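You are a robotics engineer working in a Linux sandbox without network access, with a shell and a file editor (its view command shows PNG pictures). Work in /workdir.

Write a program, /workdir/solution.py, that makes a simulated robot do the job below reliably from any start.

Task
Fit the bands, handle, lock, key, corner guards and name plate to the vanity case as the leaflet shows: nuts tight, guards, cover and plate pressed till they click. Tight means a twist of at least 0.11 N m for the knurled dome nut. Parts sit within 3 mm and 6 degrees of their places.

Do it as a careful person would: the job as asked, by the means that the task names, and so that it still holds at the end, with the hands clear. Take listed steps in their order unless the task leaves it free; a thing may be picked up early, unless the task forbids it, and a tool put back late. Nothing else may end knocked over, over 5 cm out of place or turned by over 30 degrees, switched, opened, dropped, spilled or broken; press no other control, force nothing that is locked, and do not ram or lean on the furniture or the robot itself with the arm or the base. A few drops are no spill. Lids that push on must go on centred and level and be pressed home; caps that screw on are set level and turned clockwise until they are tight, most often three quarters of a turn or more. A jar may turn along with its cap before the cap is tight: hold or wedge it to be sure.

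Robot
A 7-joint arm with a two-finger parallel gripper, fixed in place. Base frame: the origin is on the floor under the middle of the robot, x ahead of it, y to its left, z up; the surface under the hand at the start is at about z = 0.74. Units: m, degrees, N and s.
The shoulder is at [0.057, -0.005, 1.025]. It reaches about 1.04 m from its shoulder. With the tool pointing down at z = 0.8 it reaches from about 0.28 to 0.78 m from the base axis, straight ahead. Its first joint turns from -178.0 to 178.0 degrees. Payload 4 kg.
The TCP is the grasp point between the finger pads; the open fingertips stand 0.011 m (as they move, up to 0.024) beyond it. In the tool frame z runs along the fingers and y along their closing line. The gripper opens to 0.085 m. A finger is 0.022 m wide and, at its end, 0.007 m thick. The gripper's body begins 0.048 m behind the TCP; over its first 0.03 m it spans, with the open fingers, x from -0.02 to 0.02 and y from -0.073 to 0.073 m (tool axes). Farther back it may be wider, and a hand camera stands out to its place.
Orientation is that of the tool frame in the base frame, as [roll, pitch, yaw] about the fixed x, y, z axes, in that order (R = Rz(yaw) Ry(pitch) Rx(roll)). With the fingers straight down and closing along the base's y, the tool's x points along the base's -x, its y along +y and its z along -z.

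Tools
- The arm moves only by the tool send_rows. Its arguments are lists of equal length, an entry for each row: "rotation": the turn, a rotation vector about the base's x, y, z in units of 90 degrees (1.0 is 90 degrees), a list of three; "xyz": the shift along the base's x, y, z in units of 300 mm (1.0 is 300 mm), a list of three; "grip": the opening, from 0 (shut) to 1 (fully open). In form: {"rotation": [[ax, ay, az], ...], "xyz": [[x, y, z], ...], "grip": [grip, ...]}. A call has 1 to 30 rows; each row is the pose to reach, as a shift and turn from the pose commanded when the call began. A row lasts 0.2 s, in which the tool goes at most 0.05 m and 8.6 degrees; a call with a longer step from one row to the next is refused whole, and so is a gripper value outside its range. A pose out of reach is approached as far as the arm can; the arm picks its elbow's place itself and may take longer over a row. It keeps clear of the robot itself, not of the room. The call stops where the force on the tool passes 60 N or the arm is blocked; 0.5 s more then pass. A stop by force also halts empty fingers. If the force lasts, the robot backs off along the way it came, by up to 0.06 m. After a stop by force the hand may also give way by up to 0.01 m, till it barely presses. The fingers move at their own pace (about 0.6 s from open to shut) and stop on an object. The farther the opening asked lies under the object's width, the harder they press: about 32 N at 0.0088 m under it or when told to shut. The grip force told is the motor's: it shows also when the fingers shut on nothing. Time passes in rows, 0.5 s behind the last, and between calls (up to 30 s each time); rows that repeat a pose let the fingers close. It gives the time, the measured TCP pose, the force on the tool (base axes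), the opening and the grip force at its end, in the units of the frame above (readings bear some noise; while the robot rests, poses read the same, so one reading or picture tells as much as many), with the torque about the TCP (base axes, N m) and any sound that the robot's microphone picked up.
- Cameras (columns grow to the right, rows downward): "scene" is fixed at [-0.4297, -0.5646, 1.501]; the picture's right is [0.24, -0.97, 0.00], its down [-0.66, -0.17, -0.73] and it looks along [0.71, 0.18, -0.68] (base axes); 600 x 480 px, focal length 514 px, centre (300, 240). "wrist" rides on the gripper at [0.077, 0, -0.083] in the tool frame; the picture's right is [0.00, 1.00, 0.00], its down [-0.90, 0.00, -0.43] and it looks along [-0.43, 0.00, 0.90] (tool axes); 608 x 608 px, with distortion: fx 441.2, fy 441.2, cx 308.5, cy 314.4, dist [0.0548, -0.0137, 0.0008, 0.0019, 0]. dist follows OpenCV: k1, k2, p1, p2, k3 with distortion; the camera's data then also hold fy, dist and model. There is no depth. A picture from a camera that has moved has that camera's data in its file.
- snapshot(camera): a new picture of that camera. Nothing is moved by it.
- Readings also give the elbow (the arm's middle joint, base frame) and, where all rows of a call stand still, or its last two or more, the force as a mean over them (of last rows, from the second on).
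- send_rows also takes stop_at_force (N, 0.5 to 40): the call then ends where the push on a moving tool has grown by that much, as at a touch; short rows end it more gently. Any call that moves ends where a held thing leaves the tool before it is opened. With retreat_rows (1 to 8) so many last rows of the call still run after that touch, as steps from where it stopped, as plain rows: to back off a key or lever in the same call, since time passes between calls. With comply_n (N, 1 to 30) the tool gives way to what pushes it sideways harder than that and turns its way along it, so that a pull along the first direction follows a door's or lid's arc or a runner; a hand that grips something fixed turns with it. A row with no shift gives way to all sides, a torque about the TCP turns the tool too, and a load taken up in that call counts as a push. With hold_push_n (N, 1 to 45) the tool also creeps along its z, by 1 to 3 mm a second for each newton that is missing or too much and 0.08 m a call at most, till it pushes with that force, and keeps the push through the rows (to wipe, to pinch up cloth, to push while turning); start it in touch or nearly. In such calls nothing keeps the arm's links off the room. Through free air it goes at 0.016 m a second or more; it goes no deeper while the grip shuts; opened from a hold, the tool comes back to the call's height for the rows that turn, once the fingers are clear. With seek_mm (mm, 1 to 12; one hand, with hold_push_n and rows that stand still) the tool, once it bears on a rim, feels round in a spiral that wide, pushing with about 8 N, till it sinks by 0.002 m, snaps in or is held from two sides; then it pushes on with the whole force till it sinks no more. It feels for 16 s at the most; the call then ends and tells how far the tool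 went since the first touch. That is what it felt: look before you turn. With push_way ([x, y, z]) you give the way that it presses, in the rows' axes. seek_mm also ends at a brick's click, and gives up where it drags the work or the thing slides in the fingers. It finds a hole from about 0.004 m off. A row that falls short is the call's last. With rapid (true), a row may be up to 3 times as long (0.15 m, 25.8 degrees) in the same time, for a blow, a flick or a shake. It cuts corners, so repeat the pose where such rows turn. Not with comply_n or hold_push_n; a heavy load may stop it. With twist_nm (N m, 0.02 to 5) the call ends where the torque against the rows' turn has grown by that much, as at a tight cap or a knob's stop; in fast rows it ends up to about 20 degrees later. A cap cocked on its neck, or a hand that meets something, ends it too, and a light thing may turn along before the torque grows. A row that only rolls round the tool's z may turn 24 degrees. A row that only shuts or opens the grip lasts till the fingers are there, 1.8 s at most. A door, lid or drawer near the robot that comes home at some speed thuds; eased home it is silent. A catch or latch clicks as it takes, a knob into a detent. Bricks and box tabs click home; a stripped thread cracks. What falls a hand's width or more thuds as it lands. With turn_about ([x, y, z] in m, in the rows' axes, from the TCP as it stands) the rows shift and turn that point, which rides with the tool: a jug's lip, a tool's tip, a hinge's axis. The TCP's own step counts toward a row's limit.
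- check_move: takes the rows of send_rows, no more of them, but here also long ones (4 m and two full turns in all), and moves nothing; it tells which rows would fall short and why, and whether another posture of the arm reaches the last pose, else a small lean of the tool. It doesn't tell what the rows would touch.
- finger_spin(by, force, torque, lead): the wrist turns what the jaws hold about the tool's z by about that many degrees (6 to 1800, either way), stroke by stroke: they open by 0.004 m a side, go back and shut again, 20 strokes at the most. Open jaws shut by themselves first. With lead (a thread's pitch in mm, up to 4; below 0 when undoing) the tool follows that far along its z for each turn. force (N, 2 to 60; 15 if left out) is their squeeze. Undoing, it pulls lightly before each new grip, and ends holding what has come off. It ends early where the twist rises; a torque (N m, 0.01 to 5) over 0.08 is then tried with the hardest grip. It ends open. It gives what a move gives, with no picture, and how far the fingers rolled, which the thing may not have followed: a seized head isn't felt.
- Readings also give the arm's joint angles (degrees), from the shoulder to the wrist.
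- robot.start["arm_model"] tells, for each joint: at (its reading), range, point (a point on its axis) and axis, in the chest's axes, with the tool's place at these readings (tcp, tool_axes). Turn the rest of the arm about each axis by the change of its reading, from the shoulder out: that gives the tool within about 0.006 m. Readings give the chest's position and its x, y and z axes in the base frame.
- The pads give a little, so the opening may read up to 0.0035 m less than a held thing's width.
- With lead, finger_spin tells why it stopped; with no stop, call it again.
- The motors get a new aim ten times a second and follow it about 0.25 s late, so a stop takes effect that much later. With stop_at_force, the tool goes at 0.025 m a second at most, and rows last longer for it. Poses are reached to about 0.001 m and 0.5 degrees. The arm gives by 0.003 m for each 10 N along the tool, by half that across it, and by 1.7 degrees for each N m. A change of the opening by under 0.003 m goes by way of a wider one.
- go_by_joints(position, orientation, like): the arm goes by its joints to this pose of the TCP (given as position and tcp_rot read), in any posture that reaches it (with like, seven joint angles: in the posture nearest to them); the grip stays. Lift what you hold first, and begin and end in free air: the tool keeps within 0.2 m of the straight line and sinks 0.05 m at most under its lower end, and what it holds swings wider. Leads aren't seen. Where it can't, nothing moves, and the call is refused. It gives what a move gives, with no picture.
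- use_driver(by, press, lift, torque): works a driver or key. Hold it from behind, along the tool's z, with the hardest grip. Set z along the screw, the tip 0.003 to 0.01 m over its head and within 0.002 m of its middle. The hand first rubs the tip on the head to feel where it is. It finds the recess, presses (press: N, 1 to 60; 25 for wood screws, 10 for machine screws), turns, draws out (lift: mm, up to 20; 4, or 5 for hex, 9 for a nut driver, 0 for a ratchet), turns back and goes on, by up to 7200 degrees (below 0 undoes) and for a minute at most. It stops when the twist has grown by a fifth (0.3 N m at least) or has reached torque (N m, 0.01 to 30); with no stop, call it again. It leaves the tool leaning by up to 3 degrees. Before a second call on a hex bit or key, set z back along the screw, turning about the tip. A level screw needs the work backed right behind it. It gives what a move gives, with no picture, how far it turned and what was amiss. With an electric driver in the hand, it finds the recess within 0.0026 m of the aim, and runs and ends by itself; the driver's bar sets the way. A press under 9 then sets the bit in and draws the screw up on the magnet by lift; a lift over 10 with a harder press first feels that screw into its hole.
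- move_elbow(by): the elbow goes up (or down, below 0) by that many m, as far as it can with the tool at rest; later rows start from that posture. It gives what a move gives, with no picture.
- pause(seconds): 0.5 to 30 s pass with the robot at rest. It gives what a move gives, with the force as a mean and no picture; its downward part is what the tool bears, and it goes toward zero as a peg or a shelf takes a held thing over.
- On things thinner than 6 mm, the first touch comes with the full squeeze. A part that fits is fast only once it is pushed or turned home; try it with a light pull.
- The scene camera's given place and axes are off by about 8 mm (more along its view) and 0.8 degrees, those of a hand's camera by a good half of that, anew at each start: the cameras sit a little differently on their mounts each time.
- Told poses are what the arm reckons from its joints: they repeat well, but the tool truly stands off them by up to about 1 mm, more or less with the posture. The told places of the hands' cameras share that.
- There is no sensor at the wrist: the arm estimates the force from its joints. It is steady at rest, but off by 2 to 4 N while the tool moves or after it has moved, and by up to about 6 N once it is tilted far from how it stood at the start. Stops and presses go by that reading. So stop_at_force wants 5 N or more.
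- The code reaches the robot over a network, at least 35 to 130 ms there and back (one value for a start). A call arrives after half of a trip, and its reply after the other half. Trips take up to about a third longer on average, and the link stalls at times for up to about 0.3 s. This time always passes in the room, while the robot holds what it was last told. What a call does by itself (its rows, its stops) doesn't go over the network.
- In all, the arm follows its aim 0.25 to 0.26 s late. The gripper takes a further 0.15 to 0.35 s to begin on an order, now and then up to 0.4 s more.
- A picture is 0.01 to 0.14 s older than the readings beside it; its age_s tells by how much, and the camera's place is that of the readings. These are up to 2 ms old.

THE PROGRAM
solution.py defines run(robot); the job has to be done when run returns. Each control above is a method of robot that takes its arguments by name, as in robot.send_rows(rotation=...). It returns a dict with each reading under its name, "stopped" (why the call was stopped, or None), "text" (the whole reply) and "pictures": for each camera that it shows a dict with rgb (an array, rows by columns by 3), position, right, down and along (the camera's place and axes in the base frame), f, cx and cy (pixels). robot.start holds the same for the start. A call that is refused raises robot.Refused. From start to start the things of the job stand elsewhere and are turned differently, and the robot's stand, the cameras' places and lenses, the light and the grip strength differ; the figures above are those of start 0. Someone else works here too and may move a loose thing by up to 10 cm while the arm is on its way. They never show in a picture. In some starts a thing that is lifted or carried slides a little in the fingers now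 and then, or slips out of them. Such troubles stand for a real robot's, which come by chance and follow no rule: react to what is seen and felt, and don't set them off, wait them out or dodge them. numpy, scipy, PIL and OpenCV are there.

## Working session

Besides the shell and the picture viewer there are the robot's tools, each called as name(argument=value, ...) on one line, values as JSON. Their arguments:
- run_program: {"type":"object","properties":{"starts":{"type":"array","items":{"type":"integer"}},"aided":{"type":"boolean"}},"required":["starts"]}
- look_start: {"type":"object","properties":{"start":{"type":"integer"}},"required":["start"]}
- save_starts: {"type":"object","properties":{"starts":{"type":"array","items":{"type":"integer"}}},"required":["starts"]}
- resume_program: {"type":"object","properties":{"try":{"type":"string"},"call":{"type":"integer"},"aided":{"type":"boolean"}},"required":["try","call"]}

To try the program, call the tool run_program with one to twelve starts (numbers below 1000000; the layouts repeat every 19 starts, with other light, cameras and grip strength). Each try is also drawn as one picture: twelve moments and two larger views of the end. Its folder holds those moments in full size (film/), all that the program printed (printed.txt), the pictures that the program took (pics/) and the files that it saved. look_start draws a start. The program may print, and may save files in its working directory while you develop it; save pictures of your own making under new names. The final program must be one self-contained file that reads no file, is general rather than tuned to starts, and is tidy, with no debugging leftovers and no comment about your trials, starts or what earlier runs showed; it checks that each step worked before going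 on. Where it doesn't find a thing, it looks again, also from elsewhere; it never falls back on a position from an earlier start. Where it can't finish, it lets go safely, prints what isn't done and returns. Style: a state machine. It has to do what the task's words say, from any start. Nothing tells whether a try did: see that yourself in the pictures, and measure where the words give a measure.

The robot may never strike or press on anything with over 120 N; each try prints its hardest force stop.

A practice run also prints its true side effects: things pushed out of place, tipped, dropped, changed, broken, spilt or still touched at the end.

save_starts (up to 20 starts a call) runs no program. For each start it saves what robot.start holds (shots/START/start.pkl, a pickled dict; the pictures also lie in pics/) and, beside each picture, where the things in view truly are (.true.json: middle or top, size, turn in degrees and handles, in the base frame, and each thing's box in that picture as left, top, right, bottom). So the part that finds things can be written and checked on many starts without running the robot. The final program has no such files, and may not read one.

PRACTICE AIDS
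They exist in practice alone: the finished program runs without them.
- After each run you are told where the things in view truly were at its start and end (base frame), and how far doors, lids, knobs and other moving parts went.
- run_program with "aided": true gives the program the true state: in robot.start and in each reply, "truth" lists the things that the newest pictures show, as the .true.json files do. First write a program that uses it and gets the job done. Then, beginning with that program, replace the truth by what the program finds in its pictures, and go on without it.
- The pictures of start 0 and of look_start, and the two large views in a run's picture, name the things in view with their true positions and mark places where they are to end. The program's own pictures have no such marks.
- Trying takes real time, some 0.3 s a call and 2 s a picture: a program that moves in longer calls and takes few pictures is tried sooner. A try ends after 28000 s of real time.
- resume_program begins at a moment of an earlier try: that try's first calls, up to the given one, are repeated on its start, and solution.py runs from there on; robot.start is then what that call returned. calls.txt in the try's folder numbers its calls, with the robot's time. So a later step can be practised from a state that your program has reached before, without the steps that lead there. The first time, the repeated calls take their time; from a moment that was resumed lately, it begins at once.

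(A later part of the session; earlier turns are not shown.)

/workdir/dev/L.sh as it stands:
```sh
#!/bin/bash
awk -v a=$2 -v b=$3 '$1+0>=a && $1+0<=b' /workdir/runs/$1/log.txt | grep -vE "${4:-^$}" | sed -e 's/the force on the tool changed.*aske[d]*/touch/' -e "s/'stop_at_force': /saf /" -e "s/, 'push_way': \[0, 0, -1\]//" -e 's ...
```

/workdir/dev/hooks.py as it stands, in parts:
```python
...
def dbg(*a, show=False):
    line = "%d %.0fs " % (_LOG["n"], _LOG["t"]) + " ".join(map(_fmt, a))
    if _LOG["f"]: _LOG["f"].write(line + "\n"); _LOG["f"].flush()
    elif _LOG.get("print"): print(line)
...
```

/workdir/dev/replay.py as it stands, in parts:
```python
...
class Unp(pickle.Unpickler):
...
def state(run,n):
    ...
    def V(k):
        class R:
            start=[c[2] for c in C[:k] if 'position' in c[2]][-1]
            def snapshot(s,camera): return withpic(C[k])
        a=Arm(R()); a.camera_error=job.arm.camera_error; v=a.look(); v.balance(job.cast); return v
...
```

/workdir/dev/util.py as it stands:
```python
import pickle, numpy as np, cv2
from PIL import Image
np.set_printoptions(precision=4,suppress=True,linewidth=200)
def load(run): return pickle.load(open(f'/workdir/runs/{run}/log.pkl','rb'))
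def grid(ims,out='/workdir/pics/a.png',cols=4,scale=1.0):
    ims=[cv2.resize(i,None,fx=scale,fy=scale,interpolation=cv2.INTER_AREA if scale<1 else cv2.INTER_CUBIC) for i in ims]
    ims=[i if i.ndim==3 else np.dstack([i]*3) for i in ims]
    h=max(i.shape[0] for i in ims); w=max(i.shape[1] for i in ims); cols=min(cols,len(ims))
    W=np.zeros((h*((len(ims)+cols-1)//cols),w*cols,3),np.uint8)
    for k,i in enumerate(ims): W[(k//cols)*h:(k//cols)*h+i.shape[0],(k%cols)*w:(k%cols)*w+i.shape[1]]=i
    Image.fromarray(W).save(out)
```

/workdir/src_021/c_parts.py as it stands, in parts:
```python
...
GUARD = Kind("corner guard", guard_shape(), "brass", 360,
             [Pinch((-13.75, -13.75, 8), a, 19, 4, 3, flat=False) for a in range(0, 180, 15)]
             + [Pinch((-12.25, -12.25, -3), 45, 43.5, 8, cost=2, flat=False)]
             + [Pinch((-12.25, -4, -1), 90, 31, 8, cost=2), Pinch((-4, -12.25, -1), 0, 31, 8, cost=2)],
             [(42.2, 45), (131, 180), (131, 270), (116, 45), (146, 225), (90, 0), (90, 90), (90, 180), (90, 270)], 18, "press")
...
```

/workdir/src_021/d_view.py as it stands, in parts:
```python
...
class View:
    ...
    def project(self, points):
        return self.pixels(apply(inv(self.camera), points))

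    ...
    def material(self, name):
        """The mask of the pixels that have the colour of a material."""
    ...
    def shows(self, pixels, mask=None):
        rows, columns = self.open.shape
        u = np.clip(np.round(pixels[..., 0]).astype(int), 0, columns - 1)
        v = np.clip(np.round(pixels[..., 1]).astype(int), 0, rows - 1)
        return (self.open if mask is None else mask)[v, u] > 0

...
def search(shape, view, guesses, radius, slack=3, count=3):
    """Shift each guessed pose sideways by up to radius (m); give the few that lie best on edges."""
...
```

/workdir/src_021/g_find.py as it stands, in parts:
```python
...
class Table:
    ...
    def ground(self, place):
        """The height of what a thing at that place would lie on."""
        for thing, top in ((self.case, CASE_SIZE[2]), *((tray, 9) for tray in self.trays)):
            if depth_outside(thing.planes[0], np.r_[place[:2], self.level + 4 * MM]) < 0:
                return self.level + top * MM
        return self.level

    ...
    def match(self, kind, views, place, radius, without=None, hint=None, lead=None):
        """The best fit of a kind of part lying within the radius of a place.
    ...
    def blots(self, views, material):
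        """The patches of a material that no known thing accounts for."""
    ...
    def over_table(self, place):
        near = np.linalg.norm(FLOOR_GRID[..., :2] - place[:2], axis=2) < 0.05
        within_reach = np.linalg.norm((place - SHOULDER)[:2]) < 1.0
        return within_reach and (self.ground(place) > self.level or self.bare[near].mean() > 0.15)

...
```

View /workdir/pics/a.png

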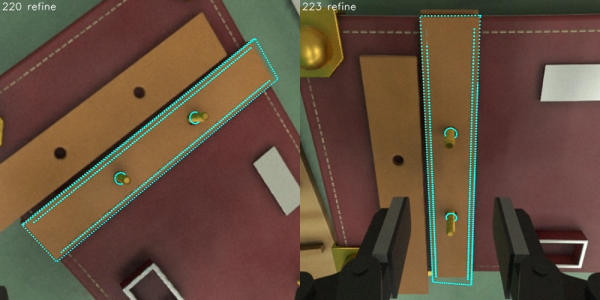

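```bash
cd /workdir && dev/L.sh 021_start5 758 775 'refine|mem| case |==|holder' 210 | grep -v "^ " | sed -E 's/Fit\(([0-9.]+ [0-9]+) [^)]*\)/\1/' | cut -c1-150; echo; dev/L.sh 021_start6 853 893 'refine|mem| case |==|go_by| rows [0-9]+  w' 210 | grep -v "^ " | sed -E 's/Fit\(([0-9.]+ [0-9]+) [^)]*\)/\1/'| cut -c1-150; cat dev/shots.py
```

```text
758 1582s    . rows 1  w13.6 F [ 0.6 -3.   1.7] z858.8 q -59,53,21,65,11,69,73 
759 1584s    . rows 2  w14.0 F [-0.2 -1.2  1.4] z911.4 q -60,50,21,62,12,75,75 
760 1591s    . go_by_joints 0  w13.6 F [ 0.5 -0.2  0. ] z910.0 q -82,45,3,63,0,72,-49 
761 1592s    . rows 3  w13.6 F [ 0.6 -0.1  1.1] z830.9 q -83,50,2,69,0,62,-49 
762 1592s before grasp 0.77 821 (0.865 256.986)
763 1593s    . rows 1  w14.0 F [-0.2 -1.1  2.3] z814.1 q -83,51,2,70,0,59,-49 
764 1594s    . rows 5 {saf 8} w13.6 F [ 0.3 -1.6 -0.2] z795.0 q -83,52,2,71,0,57,-49 
764 1594s at grasp [-0.19 0.49 0.38 | -0.2 0.2 -0.0]
765 1596s    . rows 1  w2.3 F [-0.3 -1.7  1.3] z795.1 q -83,52,2,71,0,57,-49 
766 1598s    . rows 7 {saf 8} w2.3 F [-1.7 -0.4  1.2] z825.4 q -83,50,2,69,0,61,-48 
767 1601s    . rows 12  w2.3 F [ 0.2 -1.8 -0.2] z937.6 q -74,26,-23,95,11,60,-4 
768 1601s held 0.74 254 [0.00 0.29 0.01 | 0.1 -1.6 -0.2] alt 0.823 0.832 [-10.51 0.32 -2.33 | -0.1 -5.2 -0.1]
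768 1601s SLID key
769 1602s    . rows 2  w2.3 F [-1.5 -2.1  1.5] z897.1 q -74,27,-22,103,13,46,-5 
770 1602s held 0.81 245 [0.15 -0.00 0.01 | -0.0 -1.3 -0.0] alt 0.854 0.957 [-11.0 -0.0 -2.1 y0.1 t22.5]
770 1602s SLID key
770 1602s SETBACK ALIGN key the key cannot be fitted as it is held
771 1604s    . pause 0 {'seconds': 0.5} w2.3 F [-0.9 -1.2  0.7] z897.4 q -75,27,-22,103,13,46,-5 
772 1606s    . rows 9 {saf 10} w2.3 F [-0.6 -0.2  1. ] z937.3 q -75,24,-23,99,11,53,-3 
773 1608s    . rows 4  w2.3 F [-0.5  0.4 -0.5] z940.6 q -82,14,-25,121,8,18,0 
774 1608s held 0.93 250 [-3.49 0.02 -0.03 | -0.1 -0.6 0.0] alt 1.015 0.947 [-3.64 0.02 0.22 | -0.1 -4.1 0.0]
774 1608s SETBACK ALIGN key the key cannot be fitted as it is held
775 1609s    . pause 0 {'seconds': 0.5} w2.3 F [-2.   0.2  0.1] z940.5 q -82,14,-25,121,7,18,0 
775 1609s onward 0.582 [0.0 0.0 46.0 y-180.0 t180.0] [158.7 -510.0 749.4 y42.5 t1.1]

853 1729s    . rows 1  w13.9 F [ 1.4  0.3 -0.5] z813.0 q -84,51,2,69,0,60,-49 
854 1730s    . rows 5 {saf 8} w13.9 F [0.3 0.2 0.9] z794.3 q -83,52,2,70,0,58,-49 
854 1730s at grasp [-0.40 0.18 -0.04 | 0.0 -0.1 0.1]
855 1732s    . rows 1  w2.4 F [0.  0.  0.8] z794.5 q -83,52,2,70,0,58,-49 
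856 1734s    . rows 7 {saf 8} w2.4 F [ 0.4 -1.7 -1.1] z824.4 q -83,50,2,69,0,61,-49 
857 1737s    . rows 13  w2.4 F [-0.3  0.5 -0.1] z937.2 q -60,16,-14,109,5,54,-47 
858 1737s held 0.77 137 [-0.17 0.26 -0.01 | -0.2 -1.8 -0.0] alt 0.849 0.802 [1.58 0.39 -2.39 | 0.1 -15.4 -0.1]
858 1737s holder 0.73 199 [0.58 -0.21 0.00 | 0.0 0.0 -0.2]
859 1738s    . rows 2  w2.4 F [0.7 0.8 0.7] z897.4 q -58,19,-12,114,7,45,-50 
860 1738s held 0.81 141 [0.12 -0.04 0.02 | 0.2 0.6 0.0] alt 0.912 0.825 [2.14 0.13 -2.55 | 0.3 -0.6 0.0]
860 1738s holder 0.62 159 [0.35 -0.57 0.00 | 0.0 0.0 0.2]
861 1740s    . rows 1  w2.4 F [ 0.3  0.4 -0.6] z894.9 q -58,20,-12,114,7,45,-50 
862 1742s    . rows 10 {saf 6} w2.4 F [0.6 0.4 1.8] z880.4 q -57,21,-12,115,8,43,-51 in row 10: the force on the tool changed by as much as was ask
862 1742s lowered key [-0.24 -0.03 0.72 | 0.2 0.2 -0.1] 0 stopped in row 10: t
863 1742s held 0.83 89 [0.23 0.01 0.01 | 0.0 0.1 0.0] alt 0.941 0.883 [0.40 0.01 0.17 | 0.0 -13.3 -0.1]
863 1742s seated [-0.50 -0.05 0.72 | 0.1 0.3 -0.1]
864 1744s    . rows 1  w8.0 F [ 0.8 -0.2  0.5] z880.4 q -57,21,-12,115,8,43,-51 
865 1745s    . rows 3  w8.0 F [ 1.5  1.1 -1.4] z915.7 q -58,17,-12,112,6,49,-49 
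866 1745s fitted key 0.53 195 [-3.24 -0.49 -0.02 | 0.1 -0.0 -3.3]
867 1748s    . rows 8  w8.0 F [-0.8  2.1  1.1] z936.2 q -31,37,-16,88,29,88,-46 
868 1749s    . rows 1  w84.8 F [-0.9  2.1  0.8] z935.8 q -31,37,-16,88,29,88,-46 
870 1754s    . rows 20  w84.8 F [ 1.   1.6 -0.5] z954.9 q -53,8,7,118,-19,46,-109 
871 1754s fitted key 0.76 397 [-1.18 -2.14 0.19 | 0.2 0.0 -1.2]
871 1754s SETBACK VERIFY key the key does not sit in its place
872 1756s    . pause 0 {'seconds': 0.5} w84.8 F [ 0.6  0.  -1.7] z954.6 q -53,8,7,118,-19,46,-109 
873 1757s    . rows 1  w84.8 F [ 2.3 -0.4 -0.9] z945.5 q -53,9,7,118,-20,44,-110 
876 1763s    . rows 2  w84.8 F [0.4 0.3 0.6] z936.0 q -28,23,-2,104,21,69,-35 
877 1763s match key 0.79 410
877 1763s grasp key 2.200 [0.0 0.0 46.0 y-180.0 t180.0] 14.200 0.005 0.005 [0.00 -56.00 9.00 | 0.0 0.0 0.0] [302.3 -280.7 833.4 y88.4 t0.1]
878 1765s    . rows 1  w14.5 F [ 2.1  0.4 -0.8] z936.2 q -28,23,-2,104,21,69,-35 
879 1767s    . rows 7  w14.5 F [-0.7 -0.8 -2.1] z915.5 q -43,19,4,109,0,53,-44 
880 1767s before grasp 0.77 620 (0.889 196.887)
881 1768s    . rows 1  w14.5 F [ 1.2 -0.3  0.2] z897.9 q -44,20,4,111,0,49,-42 
882 1769s    . rows 5 {saf 8} w14.5 F [1.5 0.5 1.3] z879.9 q -44,22,4,113,0,45,-42 
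882 1769s at grasp [0.23 0.05 0.15 | -0.1 -0.2 0.0]
883 1771s    . rows 1  w2.4 F [1.  0.5 0.6] z879.8 q -44,22,4,113,0,45,-42 
884 1773s    . rows 7 {saf 8} w2.4 F [-0.4 -0.4 -2. ] z910.0 q -43,19,5,110,0,51,-42 
885 1773s    . rows 1  w2.4 F [0.9 0.1 0.3] z936.3 q -45,15,5,110,-1,54,-40 
886 1773s held 0.60 167 [0.01 0.22 0.01 | 0.2 6.4 0.1] alt 0.771 0.790 [2.3 0.5 -2.8 y-0.1 t22.5]
886 1773s SLID key
886 1773s holder 0.80 206 [0.00 -0.49 0.00 | 0.0 0.0 -0.2]
887 1775s    . rows 4  w2.4 F [ 1.4 -0.1  0.5] z892.4 q -13,14,23,129,29,26,-81 
888 1775s held 0.69 110 [0.09 0.00 0.01 | 0.0 0.5 -0.1] alt 0.880 0.836 [4.66 0.13 0.06 | -0.2 9.6 0.1]
888 1775s holder 0.46 4 [0.00 -0.16 -0.00 | 0.0 0.0 0.1]
889 1777s    . rows 1  w2.4 F [-0.1  0.5  1. ] z889.8 q -14,15,22,129,28,26,-80 
890 1778s    . rows 10 {saf 6} w2.4 F [2.5 1.4 1. ] z889.6 q -13,15,23,129,28,26,-80 in row 3: touch
890 1778s lowered key [-0.24 -0.36 14.91 | 0.2 -0.0 0.1] 0 stopped in row 3: th
891 1788s    . rows 4 {'hold_push_n': 8, 'seek_mm': 3} w2.4 F [1.4 0.7 1.1] z877.1 q -11,17,26,131,31,22,-84 in row 4: it sank and bears again, or is 
891 1788s SOUGHT key [-4.35 -0.47 2.60 | -0.0 1.4 0.1] 0 stopped in row 4: it sank and bears again, or is held from two sides; the commanded pose is n
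892 1788s held 0.78 105 [-0.68 -0.16 -0.01 | 0.0 0.3 -0.1] alt 0.906 0.866 [-0.9 -0.0 -2.7 y0.2 t30.7]
892 1788s seated [-3.86 -0.63 2.34 | -0.0 1.7 0.2]
893 1790s    . rows 1  w8.0 F [1.1 1.2 1.6] z877.1 q -11,17,26,131,31,22,-84 
"shots.py run tag|all first last [scale]"
from util import *
import sys
S=[s for r in sys.argv[1].split(',') for s in pickle.load(open(f'runs/{r}/shots.pkl','rb'))]; a,b=map(int,sys.argv[3:5]); k=float(sys.argv[5]) if len(sys.argv)>5 else .6
grid([cv2.imdecode(i,1) for n,t,i in S if a<=n<=b and sys.argv[2] in(t,'all')],cols=int(1550/500/k),scale=k)
```

```bash
cd /workdir && cat > dev/sh2.py <<'E'
"sh2.py scale run:tag:a:b ..."
from util import *
import sys
k=float(sys.argv[1]); ims=[]
for a in sys.argv[2:]:
    r,tag,lo,hi=a.split(':'); r=r.replace('/','_start')
    ims+=[cv2.imdecode(i,1) for n,t,i in pickle.load(open(f'runs/{r}/shots.pkl','rb')) if int(lo)<=n<=int(hi) and (t in tag.split(',') or tag=='all')]
grid(ims,cols=int(1550/500/k),scale=k)
E
./py dev/sh2.py 0.6 021/5:held:768:774 021/6:held,verify:858:892
```

```text
(no output)
```

View /workdir/pics/a.png

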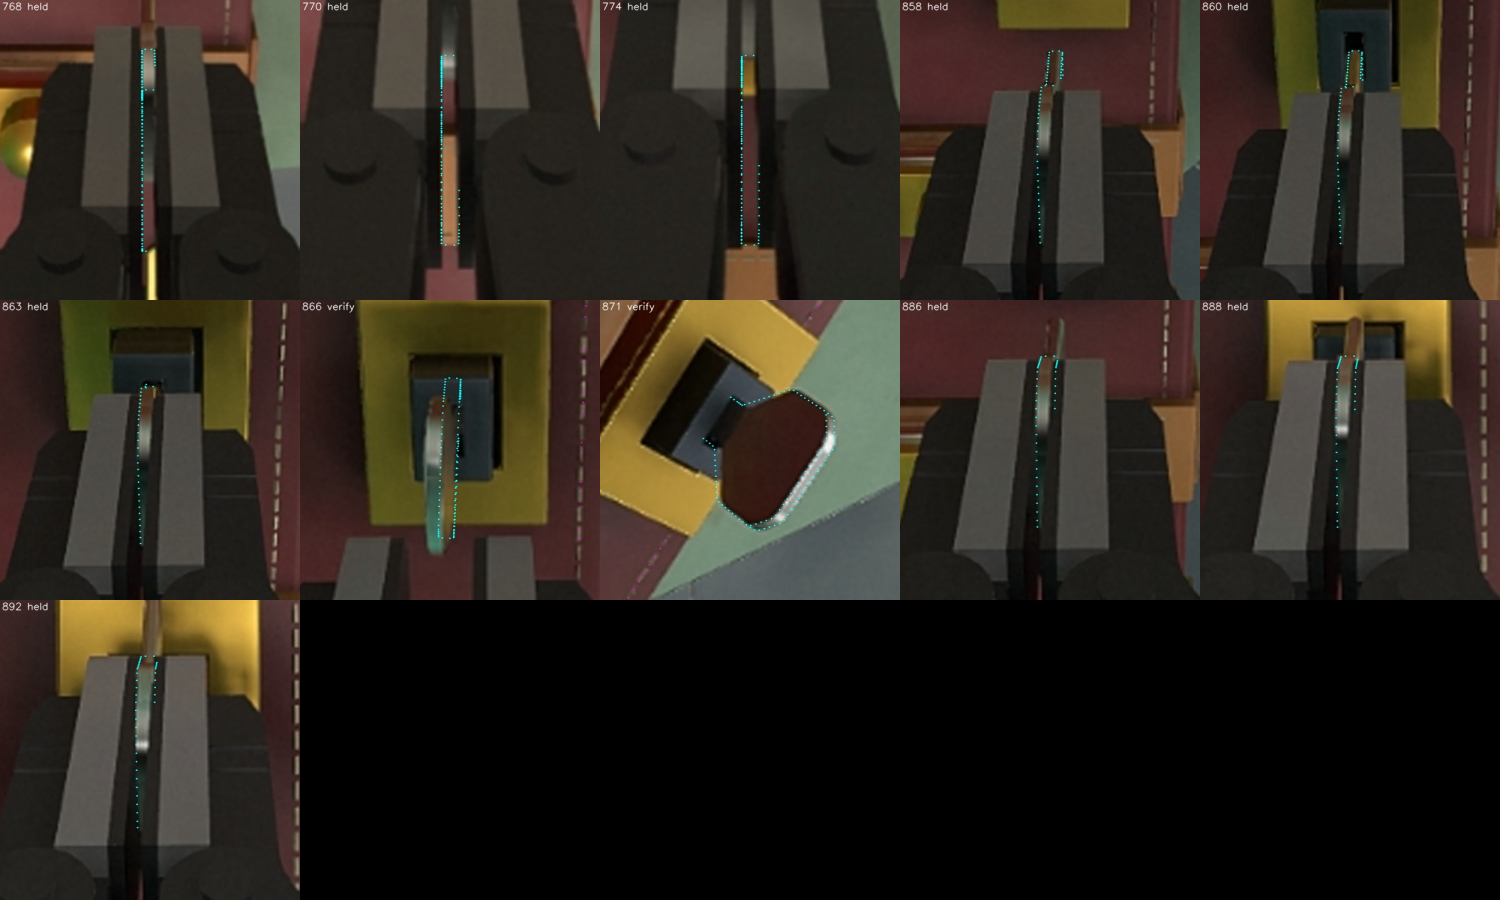

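```bash
cd /workdir && cat > dev/t29.py <<'E'
from replay import *
job=state('021_start18',131); t=job.table; P=np.array([.246,-.391,.755]); ims=[]
ks=[k for k in job.shots if k<36 or 108<k<131]; vs=[job.V(k) for k in ks]
for k,v in zip(ks,vs):
    c=v.project(P)
    if v.shows(c):
        M=np.array([[2,0,100-2*c[0]],[0,2,100-2*c[1]]])
        ims.append(np.vstack([cv2.warpAffine(v.rgb,M,(200,200)),cv2.warpAffine(np.dstack([v.material('brass')*255]*3),M,(200,200))])); print(k,end=' ')
Image.fromarray(np.hstack(ims[:8])).save('/workdir/pics/a.png')
print(t.over_table(P),t.ground(P),[(np.round((b.place-P)*1000),int(b.area),round(b.size,3)) for b in t.blots(vs,'brass')])
dbg(t.match(GUARD,vs,P,0.02)); dbg(*t.loose,*t.mirages)
E
./py dev/t29.py | cut -c1-400
```

```text
6 8 10 14 16 26 28 30 32 34 110 117 119 123 False 0.7413887606997421 [(array([-89.,  98.,   1.]), 120, np.float64(0.021)), (array([-173., -270.,    1.]), 1195, np.float64(0.059)), (array([ -24., -209.,    1.]), 1218, np.float64(0.061)), (array([-93.,  96.,   1.]), 301, np.float64(0.027)), (array([-246., -219.,    1.]), 1297, np.float64(0.061)), (array([-241., -220.,    1.]), 1495, np.float64(0.066
0 0s Fit(0.66 827 [254.1 -378.1 747.5 y114.5 t133.5])
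0 0s 
   <lock barrel 0.59 [337.63 -549.80 740.79 | -0.7 -0.2 -0.9]> 
   <band 0.69 [540.1 24.0 760.1 y45.8 t1.4]> 
   <band 0.72 [581.9 67.1 760.7 y45.9 t3.6]> 
   <nut 0.76 [184.93 -660.31 750.67 | -0.7 1.1 1.4]> 
   <name plate 0.76 [198.9 -515.5 759.3 y-135.1 t0.4]> 
   <nut 0.77 [342.15 -614.71 741.62 | 1.8 -0.2 -0.2]> 
   <handle 0.77 [414.8 -20.0 747.3 y124.6 t4.1]> 
   <bridge 0.81 [602.5 -125.6 763.6 y-133.7 t179.0]> 
   <saddle 0.85 [679.2 -27.2 761.7 y46.0 t2.6]> 
   <saddle 0.85 [640.9 -66.9 761.8 y46.0 t0.9]> 
   <nut 0.85 [477.69 -497.95 742.31 | -3.4 -1.7 0.8]> 
   <bridge 0.89 [693.3 76.7 742.3 y-167.0 t0.5]> 
   <key 0.89 [69.8 -549.1 750.2 y-134.7 t2.0]> 
   <lock cover 0.91 [-73.9 -520.8 741.1 y57.1 t1.1]>
```

View /workdir/pics/a.png

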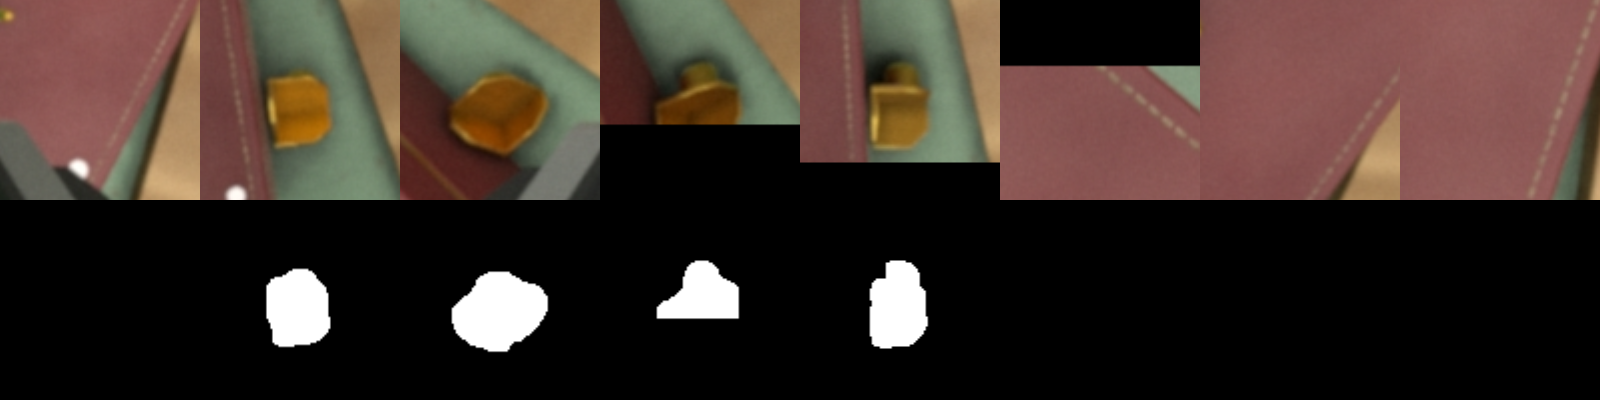

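```bash
cd /workdir && cat > dev/t30.py <<'E'
import re,glob,sys
kind=sys.argv[1]
for f in sorted(glob.glob('/workdir/runs/%s*/log.txt'%sys.argv[2])):
    out=[]; on=False
    for l in open(f):
        m=re.search(r'== (\w+) (.*)',l)
        if m: on=m[2]==kind
        if not on: continue
        l2=re.sub(r'Fit\(([\d.]+) \d+ [^)]*\)',r'\1',l); w=l2.split()
        v=re.search(r'\[([-\d.]+) ([-\d.]+) ([-\d.]+) \| ([-\d.]+) ([-\d.]+) ([-\d.]+)\]',l2)
        if len(w)>3 and w[2]=='grasp': g=re.search(r'(\d+)\.\d+ \[.*? y([-\d]+).*? t(\d+)',l); out=['%s w%s y%s t%s'%(w[0],*g.groups())]
        elif v and w[2] in ('at','held','holder','lowered','SOUGHT','seated','fitted'):
            x=[float(a) for a in v.groups()]; out.append(w[2][:3]+' '+','.join('%.1f'%a for a in ({'at':x[:2],'held':[x[0],x[1],x[2],x[4],x[5]],'holder':x[:2]}.get(w[2],x[:3]))))
            if w[2]=='fitted': print(f[14:26].replace('_start','/').strip('/l'),' '.join(out)); out=[]
E
./py dev/t30.py 'lock cover' 021; echo; ./py dev/t30.py handle 021
```

```text
021/11 655 w43 y-90 t168 at -0.5,-0.3 hel 0.4,-0.1,-1.0,-3.1,0.3 hel 0.2,0.1,-0.2,0.0,0.0 low -0.2,0.2,10.0 SOU -0.2,-0.3,1.0 hel 0.2,0.0,-0.3,0.1,-0.0 sea -0.2,-0.4,1.3 fit -0.6,-0.6,1.1
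021/13 815 w43 y90 t180 at 0.2,-0.6 hel -0.7,-0.1,0.4,-0.1,-0.2 hel -0.2,-0.0,0.2,-0.1,0.0 low -0.1,-0.6,-1.1 fit 0.0,0.5,0.2
021/14 817 w43 y-90 t180 at -0.2,-0.0 hel -0.6,0.0,1.3,-1.6,-0.1 hel -0.3,-0.1,0.3,-0.1,-0.1 low -0.2,0.2,8.7 SOU -0.1,0.9,-1.7 fit -0.1,-0.4,0.3
021/15 711 w43 y-90 t180 at -0.1,0.1 hel 0.1,-0.2,0.3,0.3,-0.1 hel -0.1,-0.0,0.3,-1.7,-0.0 low -0.2,0.4,-0.7 fit -0.2,-0.5,0.4
021/16 662 w43 y90 t180 at -0.0,0.6 hel -0.9,0.3,0.6,-1.8,-0.2 hel -0.2,-0.2,0.3,-0.2,-0.1 low 0.2,0.3,9.1 SOU -0.3,-1.1,-1.6 fit -0.2,0.6,0.6
021/5 731 w43 y90 t180 at -0.0,0.4 hel -0.8,-0.1,0.8,-1.1,0.1 hel 0.0,0.0,-0.0,0.3,0.0 low 0.0,-0.1,8.7 SOU 0.0,-0.7,-1.3 fit -0.2,0.3,0.2
021/6 825 w43 y-90 t180 at 0.2,-0.2 hel -0.2,0.1,0.3,-1.3,0.1 hel -0.1,-0.0,0.1,0.1,0.0 low 0.1,-0.4,8.9 SOU 0.2,0.1,-1.1 fit 0.0,-0.6,0.5
021/7 746 w43 y-90 t180 at -0.2,-0.0 hel -0.5,0.2,1.0,-1.6,0.1 hel -0.2,-0.1,0.2,-0.1,-0.1 low 0.2,-0.1,8.7 SOU 0.0,1.0,-1.9 fit 0.2,-0.6,0.5
021/8 723 w43 y90 t174 at 0.3,0.1 hel -0.9,0.2,0.6,-0.2,0.1 hel 0.1,-0.0,-0.1,0.2,-0.0 low 0.2,0.4,9.2 SOU 0.2,-0.5,-1.0 fit 0.1,0.6,0.3

021/11 228 w14 y-180 t180 at -0.2,0.5 hel 0.7,-0.1,-0.4,0.3,-0.0 hol -0.0,0.3 hol 0.0,0.0 hel 0.0,0.0,0.1,-0.1,-0.0 hol 0.0,0.4 hol 0.0,0.0 low 0.7,0.8,4.0 SOU -1.2,-1.7,-1.0 hel -0.1,0.1,-0.7,-0.3,-0.1 sea -0.9,-1.6,-0.3 fit 0.2,-1.6,0.9
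021/13 290 w14 y0 t168 at -0.2,-0.2 hel 0.4,0.0,-0.7,0.5,0.0 hol 0.0,0.0 hol -0.3,0.9 hel -0.0,-0.0,-0.1,-0.0,0.0 hol 0.1,0.2 hol -0.4,1.0 low 1.5,0.3,0.7 hel -0.0,-0.0,-0.0,0.0,0.0 sea 1.5,0.4,0.7 fit -1.2,0.5,0.7
021/14 324 w14 y-180 t180 at -0.1,-0.1 hel 0.2,-0.0,-0.4,0.2,-0.0 hol 0.2,-0.9 hol 0.0,0.0 hel -0.1,-0.0,-0.1,0.0,-0.0 hol 0.3,-0.9 hol 0.0,0.0 low -0.7,0.3,3.6 SOU -2.5,-1.8,0.5 hel 0.1,0.0,-0.3,-0.2,-0.3 sea -2.4,-2.0,0.7 fit -2.5,-1.8,0.6
021/14 fit -2.5,-1.7,0.6
021/14 356 w14 y0 t180 at -0.1,0.4 hel -0.5,-0.0,-0.5,0.7,-0.0 hol 0.0,0.0 hol 0.0,0.8 hel 0.1,0.0,0.1,-0.2,-0.1 hol 0.0,0.0 hol -0.1,0.8 low -0.3,0.5,0.9 hel -0.0,0.0,-0.0,0.3,-0.0 sea -0.1,0.4,0.9 fit 1.0,-0.4,0.5
021/15 272 w14 y0 t180 at -0.0,0.3 hel -0.2,-0.3,-0.6,0.3,0.1 hol 0.1,0.7 hol -0.1,0.7 hel 0.2,0.0,0.1,-0.2,-0.0 hol 0.0,0.0 hol -0.1,0.7 low 0.1,0.1,0.8 hel -0.0,-0.0,0.0,0.0,0.0 sea 0.1,0.2,0.8 fit 0.1,-0.0,0.6
021/16 236 w14 y0 t180 at -0.7,-0.1 hel 0.5,0.1,-0.5,0.5,-0.2 hol 0.0,0.0 hol 0.5,0.5 hel 0.0,0.0,-0.1,-0.1,-0.0 hol 0.0,0.0 hol 0.4,0.5 low 0.9,-0.1,4.1 SOU 1.4,-1.4,0.6 hel 0.1,-0.0,-0.3,-0.9,-0.2 sea 0.8,-1.6,0.9 fit 0.6,-1.6,0.6
021/5 254 w14 y0 t180 at 0.2,-0.1 hel 0.2,-0.1,-2.2,2.2,0.1 hol -0.5,0.4 hol 0.0,0.0 hel 0.1,0.0,0.2,-0.1,-0.0 hol -0.5,0.4 hol 0.0,0.0 low 0.6,0.1,1.3 hel -0.0,0.0,0.1,0.2,-0.0 sea 0.7,0.1,1.2 fit -0.7,0.2,0.7
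021/6 295 w14 y-180 t180 at 0.4,-0.0 hel -0.6,-0.1,0.3,0.2,0.1 hol -0.1,0.8 hol -0.5,-1.1 hel 0.1,-0.0,0.2,-0.1,-0.0 hol -0.5,0.0 hol -0.7,-1.1 low -0.7,-0.3,3.1 SOU -1.2,-0.9,-3.0 hel -0.7,-0.1,-1.6,1.0,0.3 sea -1.2,-0.8,-1.4 fit -1.8,-0.6,0.9
021/7 294 w14 y-180 t180 at 0.3,-0.5 hel -0.4,-0.0,0.1,0.1,-0.1 hol -0.3,-0.1 hol -0.1,0.1 hel -0.1,0.0,-0.0,-0.0,-0.0 hol -0.3,-0.0 hol 0.0,0.0 low 0.1,0.6,0.9 hel -0.2,-0.1,-0.3,0.3,0.0 sea 0.1,0.7,1.2 fit -0.6,-0.1,0.5
021/8 257 w14 y-180 t168 at -0.0,-0.0 hel -0.6,0.1,-0.3,0.0,-0.1 hol 0.2,0.5 hol 0.6,0.7 hel -0.1,-0.0,-0.1,0.1,0.0 hol 0.3,0.5 hol 0.0,0.0 low 0.1,0.0,1.1 hel -0.1,-0.0,-0.2,0.1,0.1 sea 0.1,0.0,1.3 fit 0.1,0.2,1.2
```

```bash
cd /workdir && wc src/*.py && cat src/a_geom.py src/b_shape.py
```

```text
    98    307   2359 src/a_geom.py
   102    600   4558 src/b_shape.py
   167   1484  10001 src/c_parts.py
   303   1877  14911 src/d_view.py
   352   2074  16479 src/e_arm.py
   246   1833  13040 src/f_plan.py
   321   2139  17260 src/g_find.py
   600   3354  30451 src/h_job.py
  2189  13668 109059 total
import contextlib
import copy
import itertools
from dataclasses import dataclass, field
from enum import Enum, auto
from operator import itemgetter

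import cv2
import numpy as np
from scipy.optimize import least_squares
from scipy.spatial import ConvexHull, cKDTree
from scipy.spatial.transform import Rotation

MM = 1e-3
UP = np.array([0.0, 0.0, 1.0])
cost_of = itemgetter(0)


# ---------------------------------------------------------------- poses (4 x 4 matrices)

def unit(v):
    v = np.asarray(v, float)
    return v / np.maximum(np.linalg.norm(v, axis=-1, keepdims=True), 1e-12)


def pose(rotation=None, position=(0, 0, 0)):
    T = np.eye(4)
    if rotation is not None:
        T[:3, :3] = rotation
    T[:3, 3] = position
    return T


def shift(x=0.0, y=0.0, z=0.0):
    return pose(None, (x, y, z))


def turn(axis, degrees):
    i, j = {"x": (1, 2), "y": (2, 0), "z": (0, 1)}[axis]
    c, s = np.cos(np.radians(degrees)), np.sin(np.radians(degrees))
    T = np.eye(4)
    T[i, i], T[i, j], T[j, i], T[j, j] = c, -s, s, c
    return T


def inv(T):
    return pose(T[:3, :3].T, -T[:3, :3].T @ T[:3, 3])


def apply(T, points):
    return np.asarray(points, float) @ T[:3, :3].T + T[:3, 3]


def moved(T, by):
    return pose(T[:3, :3], T[:3, 3] + by)


def nudge(step):
    """The pose of a small step: three shifts (m) and a rotation vector (rad)."""
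    return pose(Rotation.from_rotvec(step[3:]).as_matrix(), step[:3])


def rotvec(T):
    return Rotation.from_matrix(T[:3, :3]).as_rotvec()


def angle_of(cosine):
    return np.degrees(np.arccos(np.clip(cosine, -1, 1)))


def gap(A, B):
    """Distance (m) and angle (degrees) between two poses."""
    return np.linalg.norm(A[:3, 3] - B[:3, 3]), angle_of((np.sum(A[:3, :3] * B[:3, :3]) - 1) / 2)


def between(A, B, share):
    partial = Rotation.from_rotvec(share * rotvec(B @ inv(A))).as_matrix()
    return pose(partial @ A[:3, :3], A[:3, 3] + share * (B[:3, 3] - A[:3, 3]))


def heading(v):
    return np.degrees(np.arctan2(v[1], v[0]))


def lean(v):
    """Angle of a unit vector from the vertical."""
    return angle_of(v[2])


def righting(v):
    """The least turn that makes a unit vector point up."""
    return turn("z", heading(v)) @ turn("y", -lean(v)) @ turn("z", -heading(v))


def wrap(degrees, period=360.0):
    return (degrees + period / 2) % period - period / 2


# ---------------------------------------------------------------- shapes (given in mm)

def box(x0, x1, y0, y1, z0, z1):
    return np.array(list(itertools.product((x0, x1), (y0, y1), (z0, z1))), float)


def slab(length, width, z0, z1, x=0.0, y=0.0):
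    return box(x - length / 2, x + length / 2, y - width / 2, y + width / 2, z0, z1)


def ring(radius, z, x=0.0, y=0.0, sides=24):
    a = np.arange(sides) * 2 * np.pi / sides
    return np.c_[x + radius * np.cos(a), y + radius * np.sin(a), np.full(sides, z)]


def frame(length, width, z, x=0.0, y=0.0):
    return np.array([[x + a * length / 2, y + b * width / 2, z]
                     for a, b in ((1, 1), (-1, 1), (-1, -1), (1, -1))])


def lathe(profile, x=0.0, y=0.0, sides=24):
    return np.vstack([ring(radius, z, x, y, sides) for radius, z in profile])


def planes_of(corners):
    """The faces of a convex solid as rows (normal, offset); inside is below zero."""
    planes = ConvexHull(corners).equations
    return planes[np.unique(planes.round(6) + 0.0, axis=0, return_index=True)[1]]


def depth_outside(planes, points):
    return (points @ planes[:, :3].T + planes[:, 3]).max(axis=-1)


def shadowed(planes, points, eye, slack=0.15 * MM):
    """Which of the points a convex solid hides from the eye."""
    start = planes[:, :3] @ points.T + planes[:, 3:] + slack
    rate = planes[:, :3] @ (eye - points).T + 1e-15
    cross = -start / rate
    enter = np.where(rate < 0, cross, 0).max(axis=0)
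    leave = np.where(rate > 0, cross, 1).min(axis=0)
    return np.maximum(enter, 0) < np.minimum(leave, 1)


class Shape:
    """A thing as convex solids, with outlines drawn on its upward faces, sampled along its edges.

    marks are outlines at which the colour changes, seams are bright lines; both are closed loops.
    Solids in mute hide what is behind them but show no edges of their own.
    """

    def __init__(self, solids, marks=(), seams=(), mute=(), spacing=1.5, creases=0.5):
        self.solids = [np.asarray(s, float) * MM for s in (*solids, *mute)]
        self.planes = [planes_of(s) for s in self.solids]
        self.corners = np.vstack(self.solids)
        self.middle = (self.corners.min(axis=0) + self.corners.max(axis=0)) / 2
        self.radius = np.linalg.norm(self.corners - self.middle, axis=1).max()
        self.spacing = spacing * MM
        rows = [self._solid_edges(i, creases) for i in range(len(solids))]
        for loops, bright in ((marks, 0), (seams, 1)):
            for loop in loops:
                for a, b in zip(loop * MM, np.roll(loop, -1, axis=0) * MM):
                    rows.append(self._sample(a, b, UP, UP, 1.0, bright))
        table = np.vstack(rows)
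        self.point, self.along, self.left, self.right = (table[:, i:i + 3] for i in (0, 3, 6, 9))
        self.crease, self.bright = table[:, 12], table[:, 13] > 0

    def _sample(self, a, b, left, right, crease, bright):
        n = max(1, round(np.linalg.norm(b - a) / self.spacing))
        points = a + np.outer((np.arange(n) + 0.5) / n, b - a)
        return np.c_[points, np.tile([*(b - a) / n, *left, *right, crease, bright], (n, 1))]

    def _solid_edges(self, index, creases):
        corners = self.solids[index]
        hull = ConvexHull(corners)
        rows = []
        for face, neighbours in enumerate(hull.neighbors):
            for k, other in enumerate(neighbours):
                left, right = hull.equations[face, :3], hull.equations[other, :3]
                if other > face and left @ right < 0.9999:
                    a, b = corners[np.delete(hull.simplices[face], k)]
                    rows.append(self._sample(a, b, left, right, creases * (left @ right < 0.5), 0))
        table = np.vstack(rows)
        free = np.ones(len(table), bool)
        points, left, right = table[:, :3], table[:, 6:9], table[:, 9:12]
        for planes in self.planes[:index] + self.planes[index + 1:]:
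            for way in (left, right):
                free &= depth_outside(planes, points + 0.1 * MM * way) > 0.06 * MM
        return table[free]

    def edges_from(self, eye):
        """The samples seen from the eye (in the shape's frame), and how sharp each should be."""
        sight = eye - self.point
        a = np.einsum("ij,ij->i", sight, self.left) > 0
        b = np.einsum("ij,ij->i", sight, self.right) > 0
        weight = np.where(a != b, 1.0, (a & b) * self.crease)
        seen = np.flatnonzero(weight)
        for planes in self.planes:
            seen = seen[~shadowed(planes, self.point[seen], eye)]
        return seen, weight[seen]
```

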